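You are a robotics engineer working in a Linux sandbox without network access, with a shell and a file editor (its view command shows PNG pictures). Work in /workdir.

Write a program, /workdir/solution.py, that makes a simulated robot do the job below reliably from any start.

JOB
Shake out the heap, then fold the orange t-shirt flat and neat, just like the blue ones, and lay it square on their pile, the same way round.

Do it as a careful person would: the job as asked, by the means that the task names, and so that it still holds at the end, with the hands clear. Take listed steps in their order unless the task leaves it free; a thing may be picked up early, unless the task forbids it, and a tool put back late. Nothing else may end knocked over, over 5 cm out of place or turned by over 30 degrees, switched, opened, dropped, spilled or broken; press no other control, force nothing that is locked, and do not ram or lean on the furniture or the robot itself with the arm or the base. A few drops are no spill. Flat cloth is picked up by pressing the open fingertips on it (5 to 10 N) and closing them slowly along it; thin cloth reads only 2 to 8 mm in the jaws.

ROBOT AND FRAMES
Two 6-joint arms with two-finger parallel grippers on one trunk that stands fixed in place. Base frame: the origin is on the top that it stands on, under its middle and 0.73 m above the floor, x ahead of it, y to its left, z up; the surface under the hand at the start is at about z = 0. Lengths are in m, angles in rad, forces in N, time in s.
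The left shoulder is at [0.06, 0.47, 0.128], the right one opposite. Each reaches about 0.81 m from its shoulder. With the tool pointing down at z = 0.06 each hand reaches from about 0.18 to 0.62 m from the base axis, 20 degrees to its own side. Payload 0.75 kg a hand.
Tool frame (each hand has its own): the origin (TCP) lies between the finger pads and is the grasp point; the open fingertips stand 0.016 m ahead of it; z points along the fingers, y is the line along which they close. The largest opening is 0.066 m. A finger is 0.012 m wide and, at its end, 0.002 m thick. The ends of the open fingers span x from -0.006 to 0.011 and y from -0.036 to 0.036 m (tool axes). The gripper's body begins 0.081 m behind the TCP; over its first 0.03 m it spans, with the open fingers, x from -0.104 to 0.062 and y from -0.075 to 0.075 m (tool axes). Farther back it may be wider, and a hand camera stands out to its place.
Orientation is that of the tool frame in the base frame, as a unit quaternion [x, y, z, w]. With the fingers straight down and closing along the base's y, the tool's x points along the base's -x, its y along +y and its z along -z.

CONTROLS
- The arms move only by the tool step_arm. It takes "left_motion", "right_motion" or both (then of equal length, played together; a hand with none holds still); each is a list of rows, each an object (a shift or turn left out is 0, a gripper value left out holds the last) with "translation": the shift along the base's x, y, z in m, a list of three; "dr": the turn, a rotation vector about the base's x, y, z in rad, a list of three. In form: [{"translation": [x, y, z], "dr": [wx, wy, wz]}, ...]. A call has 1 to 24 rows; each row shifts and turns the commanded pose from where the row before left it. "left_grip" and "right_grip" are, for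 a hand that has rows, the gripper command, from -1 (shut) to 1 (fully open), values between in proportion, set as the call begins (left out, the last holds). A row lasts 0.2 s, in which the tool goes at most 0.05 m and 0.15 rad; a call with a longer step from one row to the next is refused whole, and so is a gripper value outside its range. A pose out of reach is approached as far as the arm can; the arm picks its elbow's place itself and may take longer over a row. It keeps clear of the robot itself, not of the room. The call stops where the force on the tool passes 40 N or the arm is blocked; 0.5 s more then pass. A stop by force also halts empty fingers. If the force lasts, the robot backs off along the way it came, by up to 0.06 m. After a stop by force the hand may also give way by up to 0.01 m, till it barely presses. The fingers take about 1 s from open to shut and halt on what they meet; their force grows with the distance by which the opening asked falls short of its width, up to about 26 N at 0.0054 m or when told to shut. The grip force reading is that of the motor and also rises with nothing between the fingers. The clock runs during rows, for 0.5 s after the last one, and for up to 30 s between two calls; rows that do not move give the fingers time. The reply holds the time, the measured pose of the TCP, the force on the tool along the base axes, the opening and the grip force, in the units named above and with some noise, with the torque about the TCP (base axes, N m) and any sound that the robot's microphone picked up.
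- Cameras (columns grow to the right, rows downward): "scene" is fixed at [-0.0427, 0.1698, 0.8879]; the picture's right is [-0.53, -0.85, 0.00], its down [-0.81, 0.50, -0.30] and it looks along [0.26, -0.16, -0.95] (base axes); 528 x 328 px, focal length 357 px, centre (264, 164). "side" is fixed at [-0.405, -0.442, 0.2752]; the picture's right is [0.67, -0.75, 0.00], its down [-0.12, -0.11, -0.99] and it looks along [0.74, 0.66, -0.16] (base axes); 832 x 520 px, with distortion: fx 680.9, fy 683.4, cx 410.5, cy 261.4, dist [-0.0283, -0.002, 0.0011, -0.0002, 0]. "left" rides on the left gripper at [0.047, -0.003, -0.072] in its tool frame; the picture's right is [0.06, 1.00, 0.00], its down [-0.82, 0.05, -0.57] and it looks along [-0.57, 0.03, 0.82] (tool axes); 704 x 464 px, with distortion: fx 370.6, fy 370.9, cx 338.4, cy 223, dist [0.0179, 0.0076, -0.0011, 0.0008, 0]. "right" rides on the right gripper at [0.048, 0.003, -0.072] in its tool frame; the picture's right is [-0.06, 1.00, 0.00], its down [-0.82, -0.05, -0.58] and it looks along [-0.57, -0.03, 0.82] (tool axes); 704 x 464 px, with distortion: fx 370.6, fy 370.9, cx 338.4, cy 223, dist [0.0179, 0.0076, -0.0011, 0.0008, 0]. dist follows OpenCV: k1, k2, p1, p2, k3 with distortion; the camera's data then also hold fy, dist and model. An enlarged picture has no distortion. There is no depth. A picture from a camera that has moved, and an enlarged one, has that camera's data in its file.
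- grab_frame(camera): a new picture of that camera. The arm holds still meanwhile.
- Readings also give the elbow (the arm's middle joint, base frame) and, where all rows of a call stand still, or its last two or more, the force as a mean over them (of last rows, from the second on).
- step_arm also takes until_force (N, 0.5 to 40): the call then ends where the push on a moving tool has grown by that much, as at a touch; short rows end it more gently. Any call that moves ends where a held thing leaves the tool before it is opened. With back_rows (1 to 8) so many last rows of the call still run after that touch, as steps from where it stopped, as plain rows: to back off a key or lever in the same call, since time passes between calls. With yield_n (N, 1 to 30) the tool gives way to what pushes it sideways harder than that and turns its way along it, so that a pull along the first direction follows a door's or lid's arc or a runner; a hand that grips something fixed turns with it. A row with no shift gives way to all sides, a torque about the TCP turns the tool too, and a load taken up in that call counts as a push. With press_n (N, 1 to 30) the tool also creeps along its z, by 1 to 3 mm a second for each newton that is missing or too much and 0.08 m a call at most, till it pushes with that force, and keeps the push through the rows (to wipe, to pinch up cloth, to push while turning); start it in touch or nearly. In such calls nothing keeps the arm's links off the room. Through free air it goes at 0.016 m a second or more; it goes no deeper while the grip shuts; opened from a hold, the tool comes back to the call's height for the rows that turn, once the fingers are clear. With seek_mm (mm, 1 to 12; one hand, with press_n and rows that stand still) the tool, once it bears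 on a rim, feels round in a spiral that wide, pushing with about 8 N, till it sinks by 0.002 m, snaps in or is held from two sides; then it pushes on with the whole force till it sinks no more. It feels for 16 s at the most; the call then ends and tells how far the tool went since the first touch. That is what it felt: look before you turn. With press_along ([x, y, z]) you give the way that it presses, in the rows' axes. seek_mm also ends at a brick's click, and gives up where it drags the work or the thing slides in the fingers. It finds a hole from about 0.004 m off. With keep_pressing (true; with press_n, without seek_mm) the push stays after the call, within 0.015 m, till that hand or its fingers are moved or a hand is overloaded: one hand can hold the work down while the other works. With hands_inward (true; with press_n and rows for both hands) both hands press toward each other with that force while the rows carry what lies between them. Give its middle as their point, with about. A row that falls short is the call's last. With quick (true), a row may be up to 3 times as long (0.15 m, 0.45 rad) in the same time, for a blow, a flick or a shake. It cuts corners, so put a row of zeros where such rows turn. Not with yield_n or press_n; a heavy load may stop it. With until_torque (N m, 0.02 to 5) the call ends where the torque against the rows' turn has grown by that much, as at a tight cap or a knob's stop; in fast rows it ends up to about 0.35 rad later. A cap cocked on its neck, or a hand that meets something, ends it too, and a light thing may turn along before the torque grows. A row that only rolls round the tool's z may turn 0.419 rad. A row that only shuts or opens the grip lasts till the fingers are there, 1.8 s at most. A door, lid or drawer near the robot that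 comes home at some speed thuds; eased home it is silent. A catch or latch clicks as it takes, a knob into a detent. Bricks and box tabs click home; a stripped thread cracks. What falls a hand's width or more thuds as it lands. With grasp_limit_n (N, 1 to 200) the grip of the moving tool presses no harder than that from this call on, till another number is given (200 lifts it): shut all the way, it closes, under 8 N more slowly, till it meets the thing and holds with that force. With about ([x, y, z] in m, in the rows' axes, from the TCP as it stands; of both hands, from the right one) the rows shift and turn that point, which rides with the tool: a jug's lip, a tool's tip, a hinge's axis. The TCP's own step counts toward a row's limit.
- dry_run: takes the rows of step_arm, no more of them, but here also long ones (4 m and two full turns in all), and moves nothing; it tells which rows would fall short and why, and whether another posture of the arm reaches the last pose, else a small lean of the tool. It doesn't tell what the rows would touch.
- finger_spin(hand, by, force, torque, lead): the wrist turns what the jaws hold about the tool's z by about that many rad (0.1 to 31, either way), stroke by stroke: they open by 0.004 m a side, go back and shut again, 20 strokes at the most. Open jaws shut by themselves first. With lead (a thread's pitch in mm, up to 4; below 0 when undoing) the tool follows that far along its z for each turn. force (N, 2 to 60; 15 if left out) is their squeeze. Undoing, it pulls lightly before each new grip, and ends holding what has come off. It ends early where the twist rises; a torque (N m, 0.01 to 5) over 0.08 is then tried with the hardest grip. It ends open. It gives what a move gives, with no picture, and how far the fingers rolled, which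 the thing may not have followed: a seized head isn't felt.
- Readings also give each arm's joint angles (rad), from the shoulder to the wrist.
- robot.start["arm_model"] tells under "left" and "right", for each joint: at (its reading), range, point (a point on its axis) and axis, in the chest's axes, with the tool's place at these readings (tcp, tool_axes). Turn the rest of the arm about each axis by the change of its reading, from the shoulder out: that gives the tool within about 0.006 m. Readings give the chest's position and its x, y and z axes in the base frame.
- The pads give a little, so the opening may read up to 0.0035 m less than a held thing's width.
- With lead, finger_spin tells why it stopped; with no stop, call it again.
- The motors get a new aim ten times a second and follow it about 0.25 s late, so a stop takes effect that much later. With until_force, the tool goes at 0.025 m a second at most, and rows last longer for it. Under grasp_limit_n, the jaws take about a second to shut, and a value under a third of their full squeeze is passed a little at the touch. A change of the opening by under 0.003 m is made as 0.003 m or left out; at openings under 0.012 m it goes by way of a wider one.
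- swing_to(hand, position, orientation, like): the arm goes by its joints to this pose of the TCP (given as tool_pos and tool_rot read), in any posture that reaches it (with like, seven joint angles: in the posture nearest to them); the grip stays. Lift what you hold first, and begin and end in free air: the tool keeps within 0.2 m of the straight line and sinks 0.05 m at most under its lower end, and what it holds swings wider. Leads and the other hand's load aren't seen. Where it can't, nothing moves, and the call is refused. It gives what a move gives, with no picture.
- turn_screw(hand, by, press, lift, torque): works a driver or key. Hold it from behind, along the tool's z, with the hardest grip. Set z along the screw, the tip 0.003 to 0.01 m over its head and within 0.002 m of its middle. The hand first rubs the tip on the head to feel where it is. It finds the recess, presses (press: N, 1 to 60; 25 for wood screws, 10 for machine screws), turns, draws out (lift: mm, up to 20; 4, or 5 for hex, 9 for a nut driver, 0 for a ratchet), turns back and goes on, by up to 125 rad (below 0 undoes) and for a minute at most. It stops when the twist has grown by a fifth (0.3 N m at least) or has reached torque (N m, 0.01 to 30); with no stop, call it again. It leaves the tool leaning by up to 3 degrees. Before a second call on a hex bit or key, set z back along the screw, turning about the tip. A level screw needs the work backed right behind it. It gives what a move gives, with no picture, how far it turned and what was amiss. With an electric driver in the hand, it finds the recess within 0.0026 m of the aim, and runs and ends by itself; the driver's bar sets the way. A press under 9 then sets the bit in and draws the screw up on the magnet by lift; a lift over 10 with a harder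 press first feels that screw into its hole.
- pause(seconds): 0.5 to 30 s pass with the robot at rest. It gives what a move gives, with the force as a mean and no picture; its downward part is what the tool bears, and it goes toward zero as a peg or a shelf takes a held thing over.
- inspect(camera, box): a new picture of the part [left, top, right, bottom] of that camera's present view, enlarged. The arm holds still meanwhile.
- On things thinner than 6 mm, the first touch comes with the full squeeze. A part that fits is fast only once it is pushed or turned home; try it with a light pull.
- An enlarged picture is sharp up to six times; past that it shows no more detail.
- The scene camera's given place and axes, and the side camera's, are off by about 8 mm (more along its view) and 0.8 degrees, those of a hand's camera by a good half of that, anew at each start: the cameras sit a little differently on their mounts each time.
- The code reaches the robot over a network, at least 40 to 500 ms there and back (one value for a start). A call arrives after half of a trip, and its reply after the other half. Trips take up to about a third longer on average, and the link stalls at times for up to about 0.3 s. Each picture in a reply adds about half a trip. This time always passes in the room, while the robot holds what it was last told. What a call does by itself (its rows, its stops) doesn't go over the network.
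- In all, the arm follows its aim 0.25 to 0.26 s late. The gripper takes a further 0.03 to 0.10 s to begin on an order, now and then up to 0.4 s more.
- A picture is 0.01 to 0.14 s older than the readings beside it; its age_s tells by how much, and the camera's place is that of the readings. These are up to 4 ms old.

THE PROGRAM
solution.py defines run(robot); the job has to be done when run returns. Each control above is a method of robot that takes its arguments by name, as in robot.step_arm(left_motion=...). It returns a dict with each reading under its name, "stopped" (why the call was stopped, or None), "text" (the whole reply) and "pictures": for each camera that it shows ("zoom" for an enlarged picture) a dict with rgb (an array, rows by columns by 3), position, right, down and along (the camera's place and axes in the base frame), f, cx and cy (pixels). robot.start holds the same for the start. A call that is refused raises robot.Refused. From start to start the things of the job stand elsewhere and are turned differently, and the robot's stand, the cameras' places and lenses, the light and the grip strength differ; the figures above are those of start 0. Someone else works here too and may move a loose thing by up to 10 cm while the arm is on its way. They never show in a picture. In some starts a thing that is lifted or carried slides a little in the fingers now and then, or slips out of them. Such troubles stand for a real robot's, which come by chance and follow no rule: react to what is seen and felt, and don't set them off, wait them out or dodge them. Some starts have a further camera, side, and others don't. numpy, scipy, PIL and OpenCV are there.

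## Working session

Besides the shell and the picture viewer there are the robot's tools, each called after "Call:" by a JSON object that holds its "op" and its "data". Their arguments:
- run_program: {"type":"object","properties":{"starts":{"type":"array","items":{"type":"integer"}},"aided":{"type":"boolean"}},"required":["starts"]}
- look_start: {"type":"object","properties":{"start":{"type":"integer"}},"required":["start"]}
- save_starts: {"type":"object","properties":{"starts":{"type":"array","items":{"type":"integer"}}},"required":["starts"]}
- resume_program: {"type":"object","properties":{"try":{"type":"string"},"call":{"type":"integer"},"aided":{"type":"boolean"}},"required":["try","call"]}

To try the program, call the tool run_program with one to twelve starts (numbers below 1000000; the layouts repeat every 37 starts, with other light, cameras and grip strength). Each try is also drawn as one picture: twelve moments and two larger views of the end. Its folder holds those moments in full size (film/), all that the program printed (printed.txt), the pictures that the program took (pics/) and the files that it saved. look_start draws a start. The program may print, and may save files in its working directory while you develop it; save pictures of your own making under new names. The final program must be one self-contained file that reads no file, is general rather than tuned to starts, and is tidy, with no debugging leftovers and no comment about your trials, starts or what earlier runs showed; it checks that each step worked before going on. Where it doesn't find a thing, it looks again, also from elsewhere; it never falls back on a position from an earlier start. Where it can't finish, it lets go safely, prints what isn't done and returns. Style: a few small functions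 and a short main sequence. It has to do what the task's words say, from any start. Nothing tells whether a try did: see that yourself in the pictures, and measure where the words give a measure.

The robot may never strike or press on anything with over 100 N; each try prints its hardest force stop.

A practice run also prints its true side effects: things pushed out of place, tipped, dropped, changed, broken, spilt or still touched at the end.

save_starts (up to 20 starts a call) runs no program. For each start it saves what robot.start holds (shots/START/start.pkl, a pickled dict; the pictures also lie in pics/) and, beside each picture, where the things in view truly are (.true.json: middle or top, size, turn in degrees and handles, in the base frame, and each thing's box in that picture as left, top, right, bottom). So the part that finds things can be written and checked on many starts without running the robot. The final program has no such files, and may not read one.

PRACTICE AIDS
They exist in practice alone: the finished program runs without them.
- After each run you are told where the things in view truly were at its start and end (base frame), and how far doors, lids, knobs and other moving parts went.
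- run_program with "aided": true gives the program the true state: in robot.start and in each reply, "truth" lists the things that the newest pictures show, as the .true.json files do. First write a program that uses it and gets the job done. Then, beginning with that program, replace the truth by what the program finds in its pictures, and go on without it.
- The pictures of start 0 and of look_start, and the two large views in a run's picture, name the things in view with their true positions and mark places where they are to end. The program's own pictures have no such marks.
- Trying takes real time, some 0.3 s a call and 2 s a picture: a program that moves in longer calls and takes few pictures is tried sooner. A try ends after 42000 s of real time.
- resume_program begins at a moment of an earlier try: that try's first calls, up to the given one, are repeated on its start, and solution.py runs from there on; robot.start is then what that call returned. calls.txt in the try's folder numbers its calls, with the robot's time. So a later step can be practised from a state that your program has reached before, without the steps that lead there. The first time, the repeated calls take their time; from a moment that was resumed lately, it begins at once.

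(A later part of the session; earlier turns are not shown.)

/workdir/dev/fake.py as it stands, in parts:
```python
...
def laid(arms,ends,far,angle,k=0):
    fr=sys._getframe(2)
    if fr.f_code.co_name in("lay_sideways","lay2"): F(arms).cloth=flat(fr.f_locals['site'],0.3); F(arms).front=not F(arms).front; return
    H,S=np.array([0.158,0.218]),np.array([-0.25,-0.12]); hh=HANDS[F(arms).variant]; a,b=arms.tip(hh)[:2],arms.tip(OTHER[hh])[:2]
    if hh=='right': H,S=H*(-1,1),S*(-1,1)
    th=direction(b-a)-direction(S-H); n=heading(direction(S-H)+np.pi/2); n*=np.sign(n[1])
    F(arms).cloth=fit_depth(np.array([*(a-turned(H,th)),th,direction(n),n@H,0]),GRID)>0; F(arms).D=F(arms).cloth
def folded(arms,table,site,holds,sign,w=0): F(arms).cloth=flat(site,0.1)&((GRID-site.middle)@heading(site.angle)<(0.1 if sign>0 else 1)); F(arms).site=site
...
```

View /workdir/pics/m0.png

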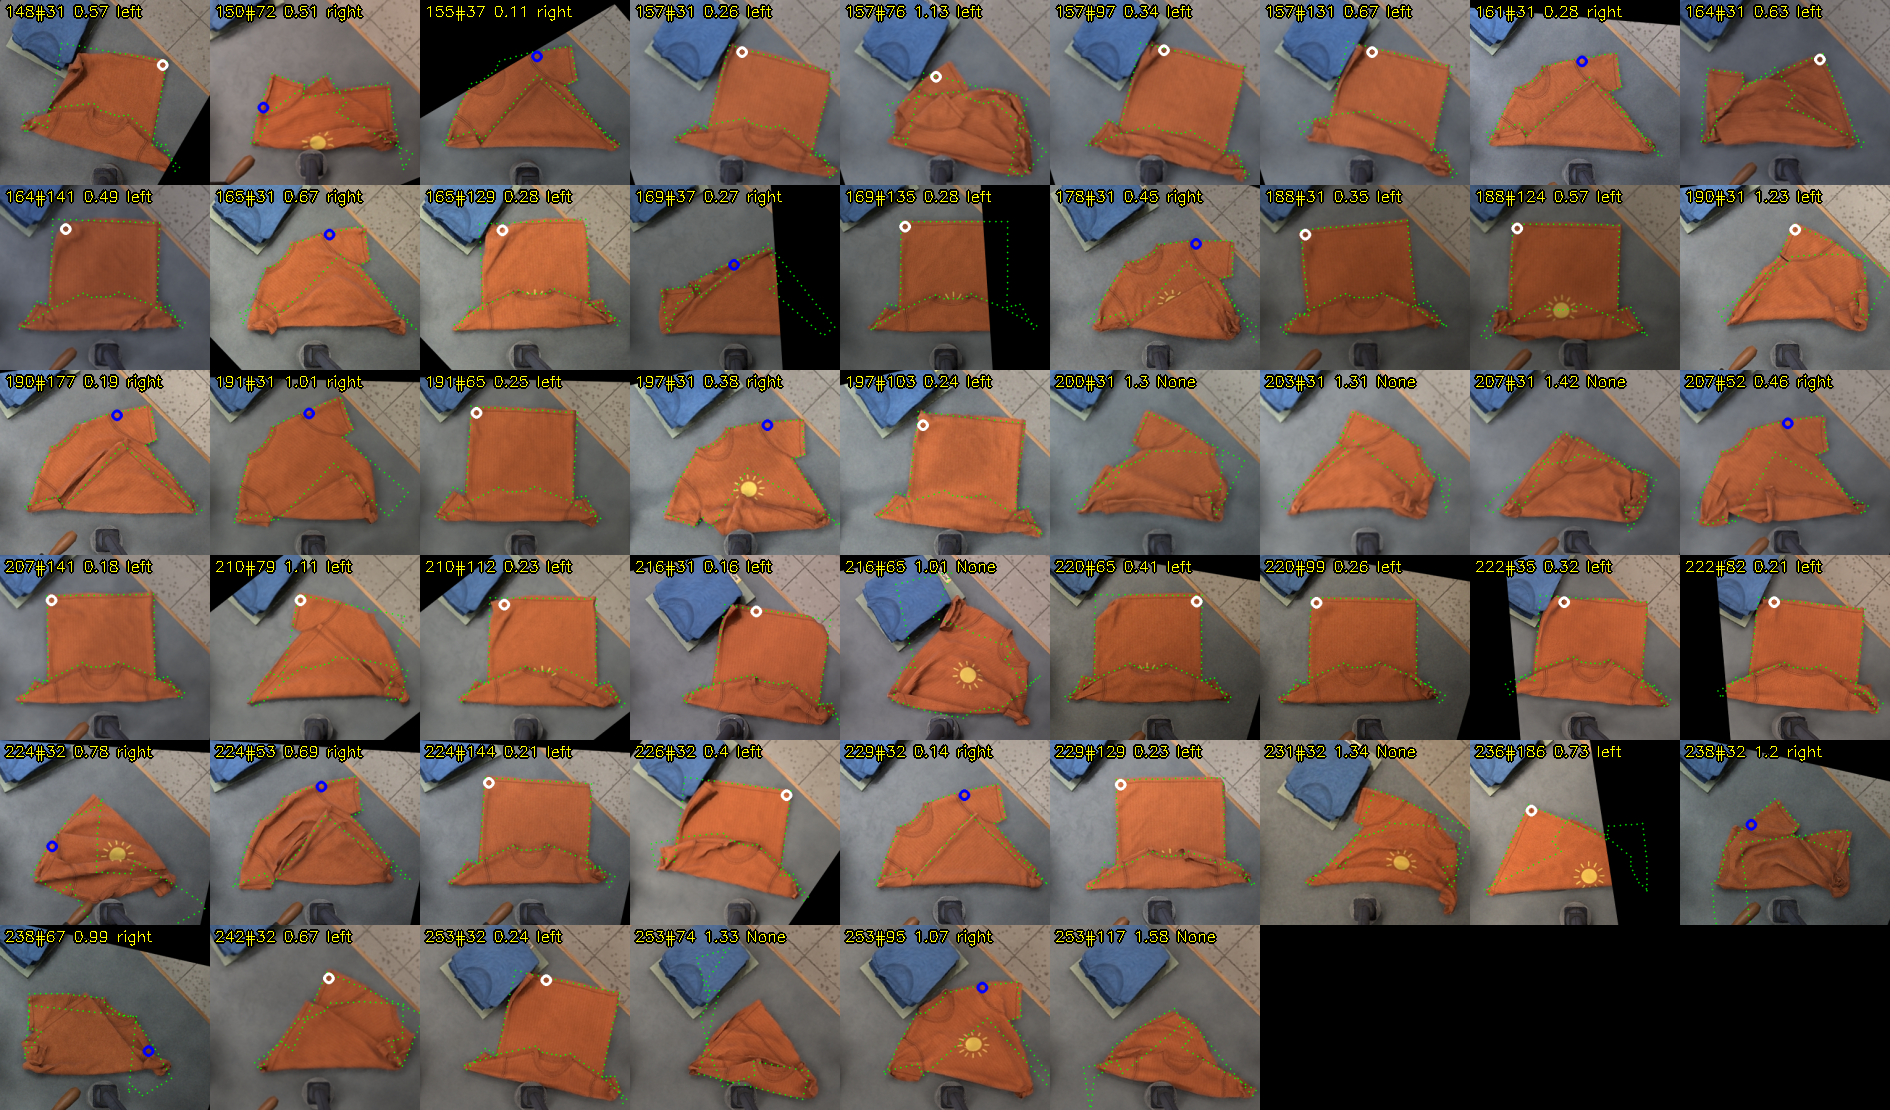

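```bash
cd /workdir; sed -i 's/F(arms).D=F(arms).cloth$/F(arms).D=F(arms).cloth; F(arms).variant=0/' dev/fake.py; timeout 400 python3 -u dev/fake.py 22r 9r | cut -c1-600; grep -E "^(end|span|fit)" /tmp/fake.log | cut -c1-150
```

```text
Done: the orange shirt lies folded on the pile.
22r t 264.4 cpu 8 [] 0 []
Done: the orange shirt lies folded on the pile.
9r t 261.8 cpu 9 [] 9 [(215.7, 'l', 'ROLL', np.float64(2.99)), (224.1, 'l', 'ROLL', np.float64(3.01))]
span 0.52
fit [0.132, -0.05, 2.066, 0.878, 0.066, 0.0] 0.02 area 0.12 flaw 0.05 side 1.87
end left True 0.02 0.865 [ 0.094 -0.24 ]
end right False 0.02 0.008 [ 0.364 -0.112]
span 0.52
fit [0.132, -0.052, 0.685, 2.26, 0.066, 0.0] 0.02 area 0.121 flaw 0.07 side 0.11
fit [0.204, -0.008, 0.227, 3.142, 1.0, 0.015] 0.02 area 0.18 flaw 0.03 side 0.02
fit [0.203, -0.008, 0.231, 3.136, 0.098, 0.017] 0.01 area 0.137 flaw 0.02 far 0.09
span 0.137 0.169 -0.0
```

```bash
cd /workdir; cp dev/job.py dev/job_v21_049.py; dev/build 9500; python3 -c "import ast;ast.parse(open('solution.py').read())"; df -h . | tail -1
```

```text
/dev/vda        252G  9.8G   72G  12% /
```

Call:
{"op": "run_program", "data": {"starts": [260,261,267,268,269,270,276,278,280,285,287,291], "aided": true}}

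```text
start 260: the program ran to its end; ended at 603 s after 318 calls; force stops 0; side effects: none; picture: runs/049_start260/film.png
truly, at the start (base frame, m): orange t-shirt middle [0.138, -0.108, 0.036], its own corners (two of the hem, then the upper outer ends) [[0.186, -0.167, 0.002], [0.117, -0.121, 0.002], [0.201, -0.022, 0.001], [0.121, -0.205, 0.001]], the middle of its top edge [0.114, -0.001, 0.001], 17% lying open; folded blue t-shirt middle [0.481, 0.167, 0.043], turned 47.0 degrees; folded blue t-shirt middle [0.479, 0.179, 0.022], turned 44.0 degrees; guest laundry board middle [0.487, 0.169, 0.007], turned 45.0 degrees
truly, at the end (base frame, m): orange t-shirt middle [0.202, 0.039, 0.007], its own corners (two of the hem, then the upper outer ends) [[0.006, 0.201, 0.007], [0.185, 0.279, 0.002], [0.443, 0.041, 0.009], [0.165, -0.141, 0.012]], the middle of its top edge [0.285, -0.147, 0.002], 74% lying open; folded blue t-shirt middle [0.479, 0.179, 0.022], turned 44.0 degrees; folded blue t-shirt middle [0.486, 0.158, 0.043], turned 52.0 degrees; guest laundry board middle [0.487, 0.169, 0.007], turned 45.0 degrees
truly, parts that move: airer winch crank turns from 0 (shut) to 1440 (open) degrees: 0 at the start, 0 to 0 on the way, 0 at the end

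start 261: the program ran to its end; ended at 612 s after 324 calls; force stops 0; side effects: none; picture: runs/049_start261/film.png
truly, at the start (base frame, m): orange t-shirt middle [0.23, -0.033, 0.036], its own corners (two of the hem, then the upper outer ends) [[0.182, 0.025, 0.002], [0.25, -0.021, 0.002], [0.167, -0.12, 0.001], [0.247, 0.064, 0.001]], the middle of its top edge [0.254, -0.141, 0.001], 18% lying open; folded blue t-shirt middle [0.554, 0.258, 0.043], turned 28.0 degrees; folded blue t-shirt middle [0.557, 0.271, 0.022], turned 25.0 degrees; guest laundry board middle [0.56, 0.258, 0.007], turned 27.0 degrees
truly, at the end (base frame, m): orange t-shirt middle [0.207, -0.107, 0.042], its own corners (two of the hem, then the upper outer ends) [[0.252, -0.155, 0.031], [0.27, -0.08, 0.002], [0.247, -0.132, 0.106], [0.245, -0.093, 0.005]], the middle of its top edge [0.232, -0.045, 0.028], 15% lying open; folded blue t-shirt middle [0.554, 0.258, 0.043], turned 28.0 degrees; folded blue t-shirt middle [0.557, 0.271, 0.022], turned 25.0 degrees; guest laundry board middle [0.56, 0.258, 0.007], turned 27.0 degrees
truly, parts that move: airer winch crank turns from 0 (shut) to 1440 (open) degrees: 0 at the start, 0 to 0 on the way, 0 at the end
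Setback: stopped in row 4 (right hand): the held thing left the tool; the commanded pose is now the measured one
Setback: the shirt on the pile is not neat
Setback: the shirt hangs bunched up

start 267: the program ran to its end; ended at 795 s after 442 calls; force stops 0; side effects: none; picture: runs/049_start267/film.png
truly, at the start (base frame, m): orange t-shirt middle [0.215, -0.026, 0.036], its own corners (two of the hem, then the upper outer ends) [[0.132, -0.009, 0.004], [0.213, 0.061, 0.001], [0.27, -0.013, 0.009], [0.229, -0.051, 0.001]], the middle of its top edge [0.261, -0.056, 0.015], 15% lying open; folded blue t-shirt middle [0.56, 0.239, 0.043], turned 46.0 degrees; folded blue t-shirt middle [0.558, 0.251, 0.022], turned 44.0 degrees; guest laundry board middle [0.566, 0.24, 0.007], turned 45.0 degrees
truly, at the end (base frame, m): orange t-shirt middle [0.562, 0.224, 0.07], its own corners (two of the hem, then the upper outer ends) [[0.453, 0.239, 0.066], [0.518, 0.338, 0.058], [0.559, 0.199, 0.058], [0.505, 0.209, 0.078]], the middle of its top edge [0.493, 0.322, 0.059], 27% lying open; folded blue t-shirt middle [0.56, 0.239, 0.043], turned 46.0 degrees; folded blue t-shirt middle [0.558, 0.251, 0.022], turned 44.0 degrees; guest laundry board middle [0.566, 0.24, 0.007], turned 45.0 degrees
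truly, parts that move: airer winch crank turns from 0 (shut) to 1440 (open) degrees: 0 at the start, 0 to 0 on the way, 0 at the end
Setback: trying the redo
Done: the orange shirt lies folded on the pile.

start 268: the program ran to its end; ended at 704 s after 379 calls; force stops 0; side effects: gl pile was pushed out of place; picture: runs/049_start268/film.png
truly, at the start (base frame, m): orange t-shirt middle [0.067, -0.179, 0.036], its own corners (two of the hem, then the upper outer ends) [[0.115, -0.238, 0.002], [0.047, -0.191, 0.002], [0.13, -0.093, 0.001], [0.05, -0.276, 0.001]], the middle of its top edge [0.043, -0.071, 0.001], 17% lying open; folded blue t-shirt middle [0.425, 0.111, 0.043], turned 56.0 degrees; folded blue t-shirt middle [0.415, 0.119, 0.022], turned 53.0 degrees; guest laundry board middle [0.431, 0.113, 0.007], turned 55.0 degrees
truly, at the end (base frame, m): orange t-shirt middle [0.539, 0.046, 0.066], its own corners (two of the hem, then the upper outer ends) [[0.461, 0.073, 0.073], [0.483, 0.149, 0.06], [0.502, 0.051, 0.061], [0.514, 0.045, 0.074]], the middle of its top edge [0.463, 0.135, 0.065], 29% lying open; guest laundry board middle [0.433, 0.119, 0.007], turned 53.0 degrees; folded blue t-shirt middle [0.45, 0.117, 0.022], turned 55.0 degrees; folded blue t-shirt middle [0.529, 0.066, 0.044], turned 60.0 degrees
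truly, parts that move: airer winch crank turns from 0 (shut) to 1440 (open) degrees: 0 at the start, 0 to 0 on the way, 0 at the end

start 269: the program ran to its end; ended at 679 s after 435 calls; force stops 0; side effects: none; picture: runs/049_start269/film.png
truly, at the start (base frame, m): orange t-shirt middle [0.23, -0.033, 0.036], its own corners (two of the hem, then the upper outer ends) [[0.182, 0.025, 0.002], [0.25, -0.021, 0.002], [0.167, -0.12, 0.001], [0.247, 0.064, 0.001]], the middle of its top edge [0.254, -0.141, 0.001], 18% lying open; folded blue t-shirt middle [0.573, 0.246, 0.043], turned 22.0 degrees; folded blue t-shirt middle [0.573, 0.255, 0.022], turned 19.0 degrees; guest laundry board middle [0.578, 0.245, 0.007], turned 21.0 degrees; airer winch crank middle [-0.084, 0.197, 0.426], turned to 0.0 degrees (shut 0.0, open 1440.0)
truly, at the end (base frame, m): orange t-shirt middle [0.587, 0.227, 0.067], its own corners (two of the hem, then the upper outer ends) [[0.69, 0.231, 0.049], [0.602, 0.318, 0.055], [0.578, 0.223, 0.054], [0.505, 0.242, 0.054]], the middle of its top edge [0.537, 0.352, 0.056], 30% lying open; folded blue t-shirt middle [0.573, 0.247, 0.043], turned 22.0 degrees; folded blue t-shirt middle [0.573, 0.256, 0.022], turned 19.0 degrees; guest laundry board middle [0.578, 0.245, 0.007], turned 21.0 degrees
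truly, parts that move: airer winch crank turns from 0 (shut) to 1440 (open) degrees: 0 at the start, 0 to 0 on the way, 0 at the end
Setback: the shirt on the pile is not neat

start 270: the program ran to its end; ended at 747 s after 444 calls; force stops 0; side effects: none; picture: runs/049_start270/film.png
truly, at the start (base frame, m): orange t-shirt middle [0.215, -0.026, 0.036], its own corners (two of the hem, then the upper outer ends) [[0.132, -0.009, 0.004], [0.213, 0.061, 0.001], [0.27, -0.013, 0.009], [0.229, -0.051, 0.001]], the middle of its top edge [0.261, -0.056, 0.015], 15% lying open; folded blue t-shirt middle [0.563, 0.24, 0.043], turned 38.0 degrees; folded blue t-shirt middle [0.568, 0.256, 0.022], turned 35.0 degrees; guest laundry board middle [0.569, 0.241, 0.007], turned 37.0 degrees
truly, at the end (base frame, m): orange t-shirt middle [0.565, 0.228, 0.07], its own corners (two of the hem, then the upper outer ends) [[0.482, 0.287, 0.055], [0.519, 0.32, 0.059], [0.563, 0.222, 0.058], [0.503, 0.205, 0.081]], the middle of its top edge [0.514, 0.323, 0.055], 26% lying open; folded blue t-shirt middle [0.563, 0.24, 0.043], turned 38.0 degrees; folded blue t-shirt middle [0.568, 0.257, 0.022], turned 35.0 degrees; guest laundry board middle [0.569, 0.241, 0.007], turned 37.0 degrees
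truly, parts that move: airer winch crank turns from 0 (shut) to 1440 (open) degrees: 0 at the start, 0 to 0 on the way, 0 at the end
Setback: trying the redo
Done: the orange shirt lies folded on the pile.

start 276: the program ran to its end; ended at 657 s after 318 calls; force stops 0; side effects: none; picture: runs/049_start276/film.png
truly, at the start (base frame, m): orange t-shirt middle [0.153, -0.115, 0.036], its own corners (two of the hem, then the upper outer ends) [[0.236, -0.133, 0.004], [0.155, -0.203, 0.001], [0.098, -0.129, 0.009], [0.139, -0.091, 0.001]], the middle of its top edge [0.106, -0.086, 0.015], 15% lying open; folded blue t-shirt middle [0.498, 0.175, 0.043], turned 53.0 degrees; folded blue t-shirt middle [0.488, 0.185, 0.022], turned 51.0 degrees; guest laundry board middle [0.504, 0.178, 0.007], turned 52.0 degrees
truly, at the end (base frame, m): orange t-shirt middle [0.213, 0.012, 0.006], its own corners (two of the hem, then the upper outer ends) [[0.004, 0.194, 0.005], [0.251, 0.277, 0.002], [0.48, 0.006, 0.001], [0.194, -0.154, 0.01]], the middle of its top edge [0.275, -0.181, 0.002], 80% lying open; folded blue t-shirt middle [0.498, 0.175, 0.043], turned 53.0 degrees; folded blue t-shirt middle [0.488, 0.185, 0.022], turned 51.0 degrees; guest laundry board middle [0.504, 0.178, 0.007], turned 52.0 degrees
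truly, parts that move: airer winch crank turns from 0 (shut) to 1440 (open) degrees: 0 at the start, 0 to 0 on the way, 0 at the end
Setback: the shirt on the pile is not neat

start 278: the program ran to its end; ended at 662 s after 316 calls; force stops 1, the hardest at 42 N; side effects: none; picture: runs/049_start278/film.png
truly, at the start (base frame, m): orange t-shirt middle [0.159, -0.104, 0.036], its own corners (two of the hem, then the upper outer ends) [[0.111, -0.045, 0.002], [0.18, -0.092, 0.002], [0.096, -0.19, 0.001], [0.176, -0.007, 0.001]], the middle of its top edge [0.183, -0.212, 0.001], 18% lying open; folded blue t-shirt middle [0.506, 0.177, 0.043], turned 60.0 degrees; folded blue t-shirt middle [0.495, 0.185, 0.022], turned 57.0 degrees; guest laundry board middle [0.511, 0.18, 0.007], turned 58.0 degrees
truly, at the end (base frame, m): orange t-shirt middle [0.189, -0.007, 0.006], its own corners (two of the hem, then the upper outer ends) [[0.368, -0.17, 0.002], [0.09, -0.275, 0.011], [0.324, -0.018, 0.01], [0.321, 0.197, 0.013]], the middle of its top edge [0.144, 0.199, 0.007], 62% lying open; folded blue t-shirt middle [0.506, 0.177, 0.043], turned 60.0 degrees; folded blue t-shirt middle [0.495, 0.185, 0.022], turned 57.0 degrees; guest laundry board middle [0.511, 0.18, 0.007], turned 58.0 degrees
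truly, parts that move: airer winch crank turns from 0 (shut) to 1440 (open) degrees: 0 at the start, 0 to 0 on the way, 0 at the end
Setback: trying the redo

start 280: the program ran to its end; ended at 613 s after 368 calls; force stops 0; side effects: gl tee is still touched; picture: runs/049_start280/film.png
truly, at the start (base frame, m): orange t-shirt middle [0.215, -0.026, 0.036], its own corners (two of the hem, then the upper outer ends) [[0.132, -0.009, 0.004], [0.213, 0.061, 0.001], [0.27, -0.013, 0.009], [0.229, -0.051, 0.001]], the middle of its top edge [0.261, -0.056, 0.015], 15% lying open; folded blue t-shirt middle [0.565, 0.249, 0.043], turned 30.0 degrees; folded blue t-shirt middle [0.569, 0.263, 0.022], turned 28.0 degrees; guest laundry board middle [0.571, 0.249, 0.007], turned 29.0 degrees
truly, at the end (base frame, m): orange t-shirt middle [0.187, -0.012, 0.006], its own corners (two of the hem, then the upper outer ends) [[0.231, 0.252, 0.007], [0.046, 0.17, 0.025], [0.131, -0.11, 0.027], [0.466, -0.054, 0.005]], the middle of its top edge [0.233, -0.228, 0.002], 76% lying open; folded blue t-shirt middle [0.565, 0.249, 0.043], turned 30.0 degrees; folded blue t-shirt middle [0.569, 0.263, 0.022], turned 28.0 degrees; guest laundry board middle [0.571, 0.249, 0.007], turned 29.0 degrees
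truly, parts that move: airer winch crank turns from 0 (shut) to 1440 (open) degrees: 0 at the start, 0 to 0 on the way, 0 at the end
Setback: trying the redo

start 285: the program ran to its end; ended at 602 s after 356 calls; force stops 0; side effects: none; picture: runs/049_start285/film.png
truly, at the start (base frame, m): orange t-shirt middle [0.23, -0.033, 0.036], its own corners (two of the hem, then the upper outer ends) [[0.182, 0.025, 0.002], [0.25, -0.021, 0.002], [0.167, -0.12, 0.001], [0.247, 0.064, 0.001]], the middle of its top edge [0.254, -0.141, 0.001], 18% lying open; folded blue t-shirt middle [0.554, 0.233, 0.043], turned 60.0 degrees; folded blue t-shirt middle [0.543, 0.241, 0.022], turned 57.0 degrees; guest laundry board middle [0.559, 0.236, 0.007], turned 58.0 degrees
truly, at the end (base frame, m): orange t-shirt middle [0.189, 0.011, 0.007], its own corners (two of the hem, then the upper outer ends) [[0.395, -0.159, 0.012], [0.393, 0.183, 0.002], [0.094, 0.244, 0.004], [0.082, -0.199, 0.013]], the middle of its top edge [0.231, 0.014, 0.01], 65% lying open; folded blue t-shirt middle [0.554, 0.233, 0.043], turned 60.0 degrees; folded blue t-shirt middle [0.543, 0.241, 0.022], turned 57.0 degrees; guest laundry board middle [0.559, 0.236, 0.007], turned 58.0 degrees
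truly, parts that move: airer winch crank turns from 0 (shut) to 1440 (open) degrees: 0 at the start, 0 to 0 on the way, 0 at the end
Setback: the shirt on the pile is not neat
Setback: the cloth slipped from the fingers

start 287: the program ran to its end; ended at 772 s after 456 calls; force stops 0; side effects: none; picture: runs/049_start287/film.png
truly, at the start (base frame, m): orange t-shirt middle [0.23, -0.033, 0.036], its own corners (two of the hem, then the upper outer ends) [[0.182, 0.025, 0.002], [0.25, -0.021, 0.002], [0.167, -0.12, 0.001], [0.247, 0.064, 0.001]], the middle of its top edge [0.254, -0.141, 0.001], 18% lying open; folded blue t-shirt middle [0.559, 0.243, 0.043], turned 42.0 degrees; folded blue t-shirt middle [0.561, 0.258, 0.022], turned 39.0 degrees; guest laundry board middle [0.565, 0.244, 0.007], turned 40.0 degrees
truly, at the end (base frame, m): orange t-shirt middle [0.564, 0.234, 0.071], its own corners (two of the hem, then the upper outer ends) [[0.474, 0.263, 0.055], [0.53, 0.334, 0.061], [0.549, 0.221, 0.058], [0.521, 0.23, 0.073]], the middle of its top edge [0.509, 0.331, 0.057], 25% lying open; folded blue t-shirt middle [0.559, 0.243, 0.043], turned 42.0 degrees; folded blue t-shirt middle [0.561, 0.258, 0.022], turned 39.0 degrees; guest laundry board middle [0.565, 0.244, 0.007], turned 40.0 degrees
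truly, parts that move: airer winch crank turns from 0 (shut) to 1440 (open) degrees: 0 at the start, 0 to 0 on the way, 0 at the end
Setback: trying the redo

start 291: the program ran to its end; ended at 633 s after 376 calls; force stops 0; side effects: none; picture: runs/049_start291/film.png
truly, at the start (base frame, m): orange t-shirt middle [0.215, -0.026, 0.036], its own corners (two of the hem, then the upper outer ends) [[0.132, -0.009, 0.004], [0.213, 0.061, 0.001], [0.27, -0.013, 0.009], [0.229, -0.051, 0.001]], the middle of its top edge [0.261, -0.056, 0.015], 15% lying open; folded blue t-shirt middle [0.561, 0.242, 0.043], turned 40.0 degrees; folded blue t-shirt middle [0.564, 0.258, 0.022], turned 37.0 degrees; guest laundry board middle [0.567, 0.243, 0.007], turned 39.0 degrees
truly, at the end (base frame, m): orange t-shirt middle [0.556, 0.24, 0.068], its own corners (two of the hem, then the upper outer ends) [[0.493, 0.31, 0.058], [0.505, 0.326, 0.055], [0.544, 0.216, 0.069], [0.503, 0.24, 0.067]], the middle of its top edge [0.497, 0.332, 0.062], 24% lying open; folded blue t-shirt middle [0.56, 0.242, 0.043], turned 40.0 degrees; folded blue t-shirt middle [0.564, 0.258, 0.022], turned 37.0 degrees; guest laundry board middle [0.567, 0.243, 0.007], turned 39.0 degrees
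truly, parts that move: airer winch crank turns from 0 (shut) to 1440 (open) degrees: 0 at the start, 0 to 0 on the way, 0 at the end
Setback: the shirt on the pile is not neat
Done: the orange shirt lies folded on the pile.
```

```bash
cd /workdir; dev/keep 049; dev/dg 049
```

```text
2.8G	keep
== runs/049_start260
SHAKE S0.374 (1.16/2.32p) SHAKE S0.357 (1.44/2.89p) SHAKE S0.367 (1.69/3.38p) SHAKE S0.363 (inf/infp) SHAKE S0.358 (0.83/1.66p) S0.336 (1.14/2.28) S0.353 (1.46/2.92p) S0.346 (1.87/3.75) SHAKE S0.385 (1.35/2.7p) S0.352 (0.8/1.61) S0.376 (1.41/2.82p) S0.36 (1.06/2.12) S0.36 (1.09/2.19) 
  #318 w8061     if time.time()-robot.t0>WALL-2000: raise TimeoutError
  #318 w8061 TimeoutError
== runs/049_start261
SHAKE S0.376 (0.22/0.53p) S0.391 (0.1/0.2) [far 3.152, 0.103, 0.29] 
  #72 w1884 SETBACK stopped in row 4 (right hand): the held thing left the tool; the commanded pose is now the measured one SHAKE SHAKE S0.356 (0.08/0.16p) S0.393 (0.16/0.32) [far 3.148, 0.102, 0.55] 
  #178 w4535 strip [ 0.201 -0.131] 0.09 [0.213 0.487] fill 0.87 
  #200 w4827 pile [0.548 0.261] 26.6 seen [0.552 0.254] 0.49 
  #219 w5176 packet [ 0.234 -0.04 ] 1.57 [0.218 0.25 ] fill 0.88 
  #236 w5479 span 0.199 0.171 -0.01 
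  #238 w5493 short 0.025 
  #271 w6335 result [-0.002 -0.015] 0.02 [0.235 0.218] edge 0.021 blue 0.0000 
  #273 w6336 neat out 0.011 fill 1.01 wr 0.024 col 0.028 mid 0.020 collar 0.016 
  #273 w6336 SETBACK the shirt on the pile is not neat SHAKE 
  #321 w7379 SETBACK the shirt hangs bunched up 
  #324 w7528     if time.time()-robot.t0>WALL-2000: raise TimeoutError
  #324 w7528 TimeoutError
== runs/049_start267
SHAKE SHAKE SHAKE SHAKE S0.38 (0.37/0.75p) S0.4 (0.05/0.1) [far 3.167, 0.097, 0.16] 
  #143 w3475 strip [ 0.199 -0.14 ] 0.04 [0.197 0.494] fill 0.88 
  #169 w3876 pile [0.561 0.243] 43.9 seen [0.557 0.243] 0.801 
  #177 w4057 packet [ 0.234 -0.047] 1.7 [0.202 0.249] fill 0.9 
  #196 w4369 span 0.164 0.165 -0.02 
  #198 w4382 short 0.004 
  #224 w5061 result [ 0.001 -0.017] 0.02 [0.193 0.225] edge 0.020 blue 0.0000 
  #226 w5062 neat out 0.009 fill 1.01 wr 0.024 col 0.040 mid 0.009 collar 0.002 
  #226 w5062 ACCEPTED 
  #226 w5062 SETBACK trying the redo SHAKE SHAKE S0.381 (0.37/0.76) S0.381 (0.37/0.84) S0.404 (0.06/0.24p) S0.407 (0.05/0.1) [far 3.15, 0.101, 0.36] 
  #352 w8002 strip [ 0.204 -0.138] 0.04 [0.211 0.493] fill 0.88 
  #375 w8261 pile [0.561 0.243] 43.4 seen [0.557 0.244] 0.791 
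  #389 w8403 packet [ 0.233 -0.042] 1.74 [0.218 0.254] fill 0.87 
  #409 w8607 span 0.158 0.171 -0.0 
  #411 w8615 short 0.011 
  #438 w9081 result [-0.007 -0.008] 0.08 [0.205 0.227] edge 0.013 blue 0.0000 
  #440 w9082 neat out 0.011 fill 1.00 wr 0.016 col 0.029 mid 0.004 collar 0.016 
  #440 w9082 ACCEPTED 
== runs/049_start268
SHAKE S0.354 (0.82/1.64) S0.393 (0.99/1.97p) SHAKE SHAKE S0.385 (0.62/1.23) S0.385 (0.75/1.49) S0.375 (0.28/0.57p) S0.381 (1.8/3.6) SHAKE S0.355 (0.75/1.5p) S0.408 (0.53/1.06) S0.415 (0.53/1.05p) S0.377 (0.3/0.6) [far 3.177, 0.103, 0.54] 
  #285 w6850 strip [ 0.183 -0.109] 0.07 [0.214 0.491] fill 0.89 
  #308 w7179 pile [0.523 0.066] 58.5 seen [0.493 0.081] 1.001 
  #327 w7633 packet [ 0.146 -0.198] 1.86 [0.238 0.253] fill 0.88 
  #350 w8134 span 0.163 0.165 -0.04 
  #352 w8145 short 0.0 
  #377 w8545 result [-0.014 -0.056] -0.03 [0.233 0.221] edge 0.062 blue 0.0169 
  #379 w8546 neat out 0.010 fill 1.00 wr 0.017 col 0.022 mid 0.023 collar 0.026 
  #379 w8546 REJECTED the shirt on the pile is not neat 
  #379 w8546     if time.time()-robot.t0>WALL-3000: note('REJECTED',e); raise TimeoutError
  #379 w8546 TimeoutError
== runs/049_start269
SHAKE S0.379 (1.26/2.52p) SHAKE S0.386 (0.6/1.21p) S0.376 (0.27/0.54) [far 3.153, 0.094, 0.49] 
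  #117 w2622 strip [ 0.212 -0.147] 0.01 [0.207 0.495] fill 0.9 
  #140 w2892 pile [0.569 0.248] 19.7 seen [0.566 0.239] 0.41 
  #154 w3168 packet [ 0.243 -0.065] 1.77 [0.209 0.271] fill 0.88 
  #171 w3483 span 0.162 0.164 -0.01 
  #173 w3487 short 0.044 
  #205 w4302 result [ 0.017 -0.014] 0.16 [0.198 0.216] edge 0.030 blue 0.0014 
  #207 w4303 neat out 0.010 fill 1.00 wr 0.021 col 0.058 mid 0.003 collar 0.006 
  #207 w4303 SETBACK the shirt on the pile is not neat SHAKE SHAKE S0.358 (0.52/1.04) S0.392 (0.08/0.21p) S0.401 (0.09/0.24) [far 3.151, 0.098, 0.21] 
  #330 w6954 strip [ 0.208 -0.153] 0.0 [0.206 0.496] fill 0.88 
  #354 w7225 pile [0.569 0.246] 20.2 seen [0.566 0.239] 0.41 
  #368 w7583 packet [ 0.243 -0.063] 1.73 [0.209 0.262] fill 0.9 
  #386 w8001 span 0.173 0.161 -0.0 
  #388 w8005 short 0.038 
  #423 w8509 result [-0.002 -0.021] 0.12 [0.217 0.219] edge 0.031 blue 0.0000 
  #425 w8511 neat out 0.014 fill 1.00 wr 0.033 col 0.032 mid 0.014 collar 0.002 
  #433 w8581 result [-0.001 -0.01 ] 0.16 [0.212 0.23 ] edge 0.019 blue 0.0000 
  #435 w8583 neat out 0.013 fill 1.00 wr 0.040 col 0.043 mid 0.016 collar 0.014 
  #435 w8583 REJECTED the shirt on the pile is not neat 
  #435 w8583     if time.time()-robot.t0>WALL-3000: note('REJECTED',e); raise TimeoutError
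  #435 w8583 TimeoutError
== runs/049_start270
SHAKE SHAKE S0.382 (1.58/3.17p) SHAKE S0.371 (0.16/0.31p) S0.395 (0.33/0.65) [far 3.162, 0.095, 0.76] 
  #137 w3073 strip [ 0.192 -0.116] -0.06 [0.211 0.493] fill 0.92 
  #163 w3544 pile [0.56 0.243] 36.5 seen [0.561 0.229] 0.64 
  #182 w3912 packet [ 0.235 -0.049] 1.57 [0.224 0.26 ] fill 0.88 
  #199 w4288 span 0.166 0.166 -0.01 
  #201 w4297 short 0.012 
  #226 w4945 result [-0.012 -0.017] 0.11 [0.212 0.229] edge 0.023 blue 0.0000 
  #228 w4946 neat out 0.009 fill 1.00 wr 0.023 col 0.042 mid 0.008 collar 0.018 
  #236 w5058 result [-0.004 -0.008] 0.03 [0.217 0.232] edge 0.012 blue 0.0000 
  #238 w5059 neat out 0.011 fill 1.00 wr 0.018 col 0.032 mid 0.012 collar 0.012 
  #238 w5059 ACCEPTED 
  #238 w5059 SETBACK trying the redo SHAKE SHAKE S0.359 (0.12/0.23p) S0.396 (0.16/0.31) [far 3.16, 0.097, 0.17] 
  #347 w7514 strip [ 0.189 -0.13 ] -0.03 [0.198 0.489] fill 0.91 
  #373 w7951 pile [0.56 0.243] 37.1 seen [0.561 0.229] 0.63 
  #387 w8165 packet [ 0.231 -0.048] 1.77 [0.2 0.257] fill 0.91 
  #405 w8338 span 0.141 0.169 -0.02 
  #407 w8343 short 0.035 
  #440 w8865 result [-0.004 -0.007] 0.02 [0.198 0.228] edge 0.010 blue 0.0000 
  #442 w8867 neat out 0.009 fill 1.00 wr 0.017 col 0.026 mid 0.008 collar 0.008 
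  #442 w8867 ACCEPTED 
== runs/049_start276
SHAKE SHAKE S0.394 (1.05/2.1) S0.394 (0.51/1.02) S0.385 (0.31/0.61p) S0.397 (0.5/0.99) S0.397 (1.46/2.91) S0.35 (0.59/1.18p) S0.389 (0.29/0.59) [far 3.161, 0.103, 0.49] 
  #154 w3906 strip [ 0.201 -0.135] 0.12 [0.216 0.485] fill 0.87 
  #177 w4271 pile [0.487 0.175] 51.0 seen [0.489 0.174] 0.881 
  #185 w4423 packet [ 0.194 -0.14 ] 1.789 [0.224 0.252] fill 0.88 
  #205 w4811 span 0.177 0.166 0.01 
  #207 w4837 short 0.0 
  #232 w5522 result [-0.014 -0.001] 0.04 [0.22 0.225] edge 0.021 blue 0.0000 
  #234 w5524 neat out 0.008 fill 1.00 wr 0.020 col 0.040 mid 0.002 collar 0.030 
  #234 w5524 SETBACK the shirt on the pile is not neat SHAKE SHAKE S0.354 (0.47/0.95p) S0.387 (0.86/1.72) S0.387 (0.84/1.69) 
  #318 w7931     if time.time()-robot.t0>WALL-2000: raise TimeoutError
  #318 w7931 TimeoutError
== runs/049_start278
SHAKE SHAKE S0.394 (0.52/1.04) S0.394 (0.13/0.87) S0.39 (0.3/0.6p) S0.391 (0.46/0.92) S0.391 (0.53/1.07) S0.388 (0.44/0.88p) S0.393 (0.38/0.76) [far 3.141, 0.097, 0.64] 
  #155 w3987 strip [ 0.202 -0.134] 0.0 [0.21 0.49] fill 0.85 
  #178 w4307 pile [0.502 0.187] 57.2 seen [0.5 0.202] 0.991 
  #192 w4596 packet [ 0.196 -0.127] 1.836 [0.206 0.257] fill 0.89 
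  #216 w5260 span 0.166 0.168 0.05 
  #218 w5287 short 0.0 
  #244 w6096 result [ 0.015 -0.002] -0.13 [0.206 0.225] edge 0.023 blue 0.0000 
  #246 w6098 neat out 0.009 fill 1.01 wr 0.018 col 0.038 mid 0.006 collar 0.006 
  #254 w6231 result [0.008 0. ] -0.08 [0.204 0.226] edge 0.014 blue 0.0000 
  #256 w6233 neat out 0.010 fill 1.01 wr 0.015 col 0.039 mid 0.011 collar 0.014 
  #256 w6233 ACCEPTED 
  #256 w6233 SETBACK trying the redo SHAKE SHAKE 
  #316 w7791     if time.time()-robot.t0>WALL-2000: raise TimeoutError
  #316 w7791 TimeoutError
== runs/049_start280
SHAKE SHAKE SHAKE SHAKE S0.401 (0.56/1.12p) S0.404 (0.05/0.13) [far 3.188, 0.097, 0.56] 
  #141 w3236 strip [ 0.206 -0.132] 0.09 [0.213 0.496] fill 0.87 
  #164 w3522 pile [0.561 0.242] 27.2 seen [0.558 0.222] 0.51 
  #172 w3692 packet [ 0.244 -0.055] 1.65 [0.216 0.254] fill 0.88 
  #190 w4031 span 0.163 0.173 -0.02 
  #192 w4036 short 0.028 
  #226 w4844 result [-0.015 -0.025] 0.0 [0.199 0.223] edge 0.028 blue 0.0019 
  #228 w4846 neat out 0.013 fill 1.00 wr 0.027 col 0.035 mid 0.003 collar 0.016 
  #236 w4955 result [-0.005 -0.005] 0.02 [0.204 0.222] edge 0.009 blue 0.0000 
  #238 w4956 neat out 0.012 fill 1.01 wr 0.026 col 0.029 mid 0.007 collar 0.016 
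  #238 w4956 ACCEPTED 
  #238 w4956 SETBACK trying the redo SHAKE SHAKE SHAKE S0.375 (1.06/2.13p) SHAKE S0.368 (0.28/0.56p) 
  #368 w7576     if time.time()-robot.t0>WALL-2000: raise TimeoutError
  #368 w7576 TimeoutError
== runs/049_start285
SHAKE S0.391 (0.51/1.03p) S0.395 (0.53/1.05) S0.395 (0.15/0.29) [far 3.157, 0.099, 0.56] 
  #87 w2003 strip [ 0.232 -0.146] -0.02 [0.218 0.48 ] fill 0.86 
  #113 w2406 pile [0.551 0.223] 59.1 seen [0.561 0.208] 1.021 
  #132 w2781 packet [ 0.237 -0.123] 1.615 [0.22 0.266] fill 0.9 
  #149 w3110 span 0.169 0.161 0.03 
  #151 w3116 short 0.0 
  #177 w3829 result [-0.018 -0.019] 0.12 [0.228 0.226] edge 0.034 blue 0.0025 
  #179 w3831 neat out 0.013 fill 0.99 wr 0.032 col 0.053 mid 0.018 collar 0.002 
  #179 w3831 SETBACK the shirt on the pile is not neat SHAKE SHAKE S0.386 (1.22/2.61p) SHAKE S0.372 (0.86/1.71p) S0.379 (0.09/0.21) [far 3.159, 0.095, 0.44] 
  #324 w7032 SETBACK the cloth slipped from the fingers SHAKE 
  #356 w8028     if time.time()-robot.t0>WALL-2000: raise TimeoutError
  #356 w8028 TimeoutError
== runs/049_start287
SHAKE SHAKE S0.404 (0.12/0.23p) S0.392 (0.76/1.52) S0.392 (0.71/1.42) S0.384 (0.33/0.67p) S0.396 (0.4/0.79) [far 3.137, 0.096, 0.6] 
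  #133 w3004 strip [ 0.21 -0.111] 0.06 [0.204 0.496] fill 0.89 
  #156 w3285 pile [0.559 0.251] 39.1 seen [0.565 0.268] 0.62 
  #164 w3444 packet [ 0.245 -0.034] 1.67 [0.203 0.256] fill 0.9 
  #182 w3758 span 0.174 0.173 0.04 
  #184 w3767 short 0.015 
  #212 w4406 result [-0.011 -0.006] -0.03 [0.205 0.227] edge 0.014 blue 0.0000 
  #214 w4407 neat out 0.011 fill 1.01 wr 0.014 col 0.021 mid 0.001 collar 0.012 
  #214 w4407 ACCEPTED 
  #214 w4407 SETBACK trying the redo SHAKE SHAKE S0.342 (1.0/2.0) SHAKE SHAKE S0.387 (0.21/0.41) [far 3.16, 0.099, 0.84] 
  #370 w8019 strip [ 0.202 -0.107] 0.11 [0.208 0.482] fill 0.91 
  #399 w8282 pile [0.559 0.25 ] 39.5 seen [0.565 0.268] 0.63 
  #407 w8369 packet [ 0.229 -0.034] 1.7 [0.206 0.248] fill 0.88 
  #425 w8557 span 0.178 0.163 -0.02 
  #427 w8563 short 0.011 
  #454 w8953 result [-0.002 -0.007] -0.02 [0.208 0.217] edge 0.014 blue 0.0000 
  #456 w8955 neat out 0.016 fill 1.00 wr 0.019 col 0.023 mid 0.012 collar 0.004 
  #456 w8955 REJECTED the shirt on the pile is not neat 
  #456 w8955     if time.time()-robot.t0>WALL-3000: note('REJECTED',e); raise TimeoutError
  #456 w8955 TimeoutError
== runs/049_start291
SHAKE SHAKE S0.389 (0.24/0.76) S0.389 (0.27/0.56) [far 3.187, 0.111, 0.81] 
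  #89 w2369 strip [ 0.18 -0.133] 0.05 [0.219 0.479] fill 0.9 
  #112 w2711 pile [0.563 0.24 ] 37.7 seen [0.566 0.244] 0.71 
  #131 w3068 packet [ 0.231 -0.038] 1.6 [0.23 0.257] fill 0.86 
  #153 w3501 span 0.188 0.168 -0.07 
  #155 w3510 short 0.0 
  #180 w4134 result [-0.003 -0.017] -0.05 [0.218 0.216] edge 0.025 blue 0.0000 
  #182 w4135 neat out 0.009 fill 1.00 wr 0.020 col 0.030 mid 0.022 collar 0.020 
  #182 w4135 SETBACK the shirt on the pile is not neat SHAKE SHAKE S0.344 (0.31/0.61p) S0.398 (0.17/0.34) [far 3.136, 0.096, 0.4] 
  #283 w6386 strip [ 0.194 -0.137] -0.03 [0.199 0.492] fill 0.88 
  #307 w6812 pile [0.563 0.24 ] 38.1 seen [0.566 0.244] 0.68 
  #315 w6993 packet [ 0.219 -0.051] 1.71 [0.207 0.244] fill 0.89 
  #334 w7270 span 0.161 0.158 0.01 
  #336 w7278 short 0.011 
  #362 w8071 result [ 0.002 -0.015] 0.13 [0.192 0.209] edge 0.030 blue 0.0015 
  #364 w8073 neat out 0.008 fill 1.00 wr 0.018 col 0.029 mid 0.007 collar 0.008 
  #372 w8147 result [-0.003 0.005] 0.06 [0.19 0.208] edge 0.018 blue 0.0000 
  #374 w8149 neat out 0.009 fill 1.00 wr 0.017 col 0.032 mid 0.010 collar 0.010 
  #374 w8149 ACCEPTED 
```

```bash
cd /workdir; python3 dev/res.py '049*' 6 315
```

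```text
(no output)
```

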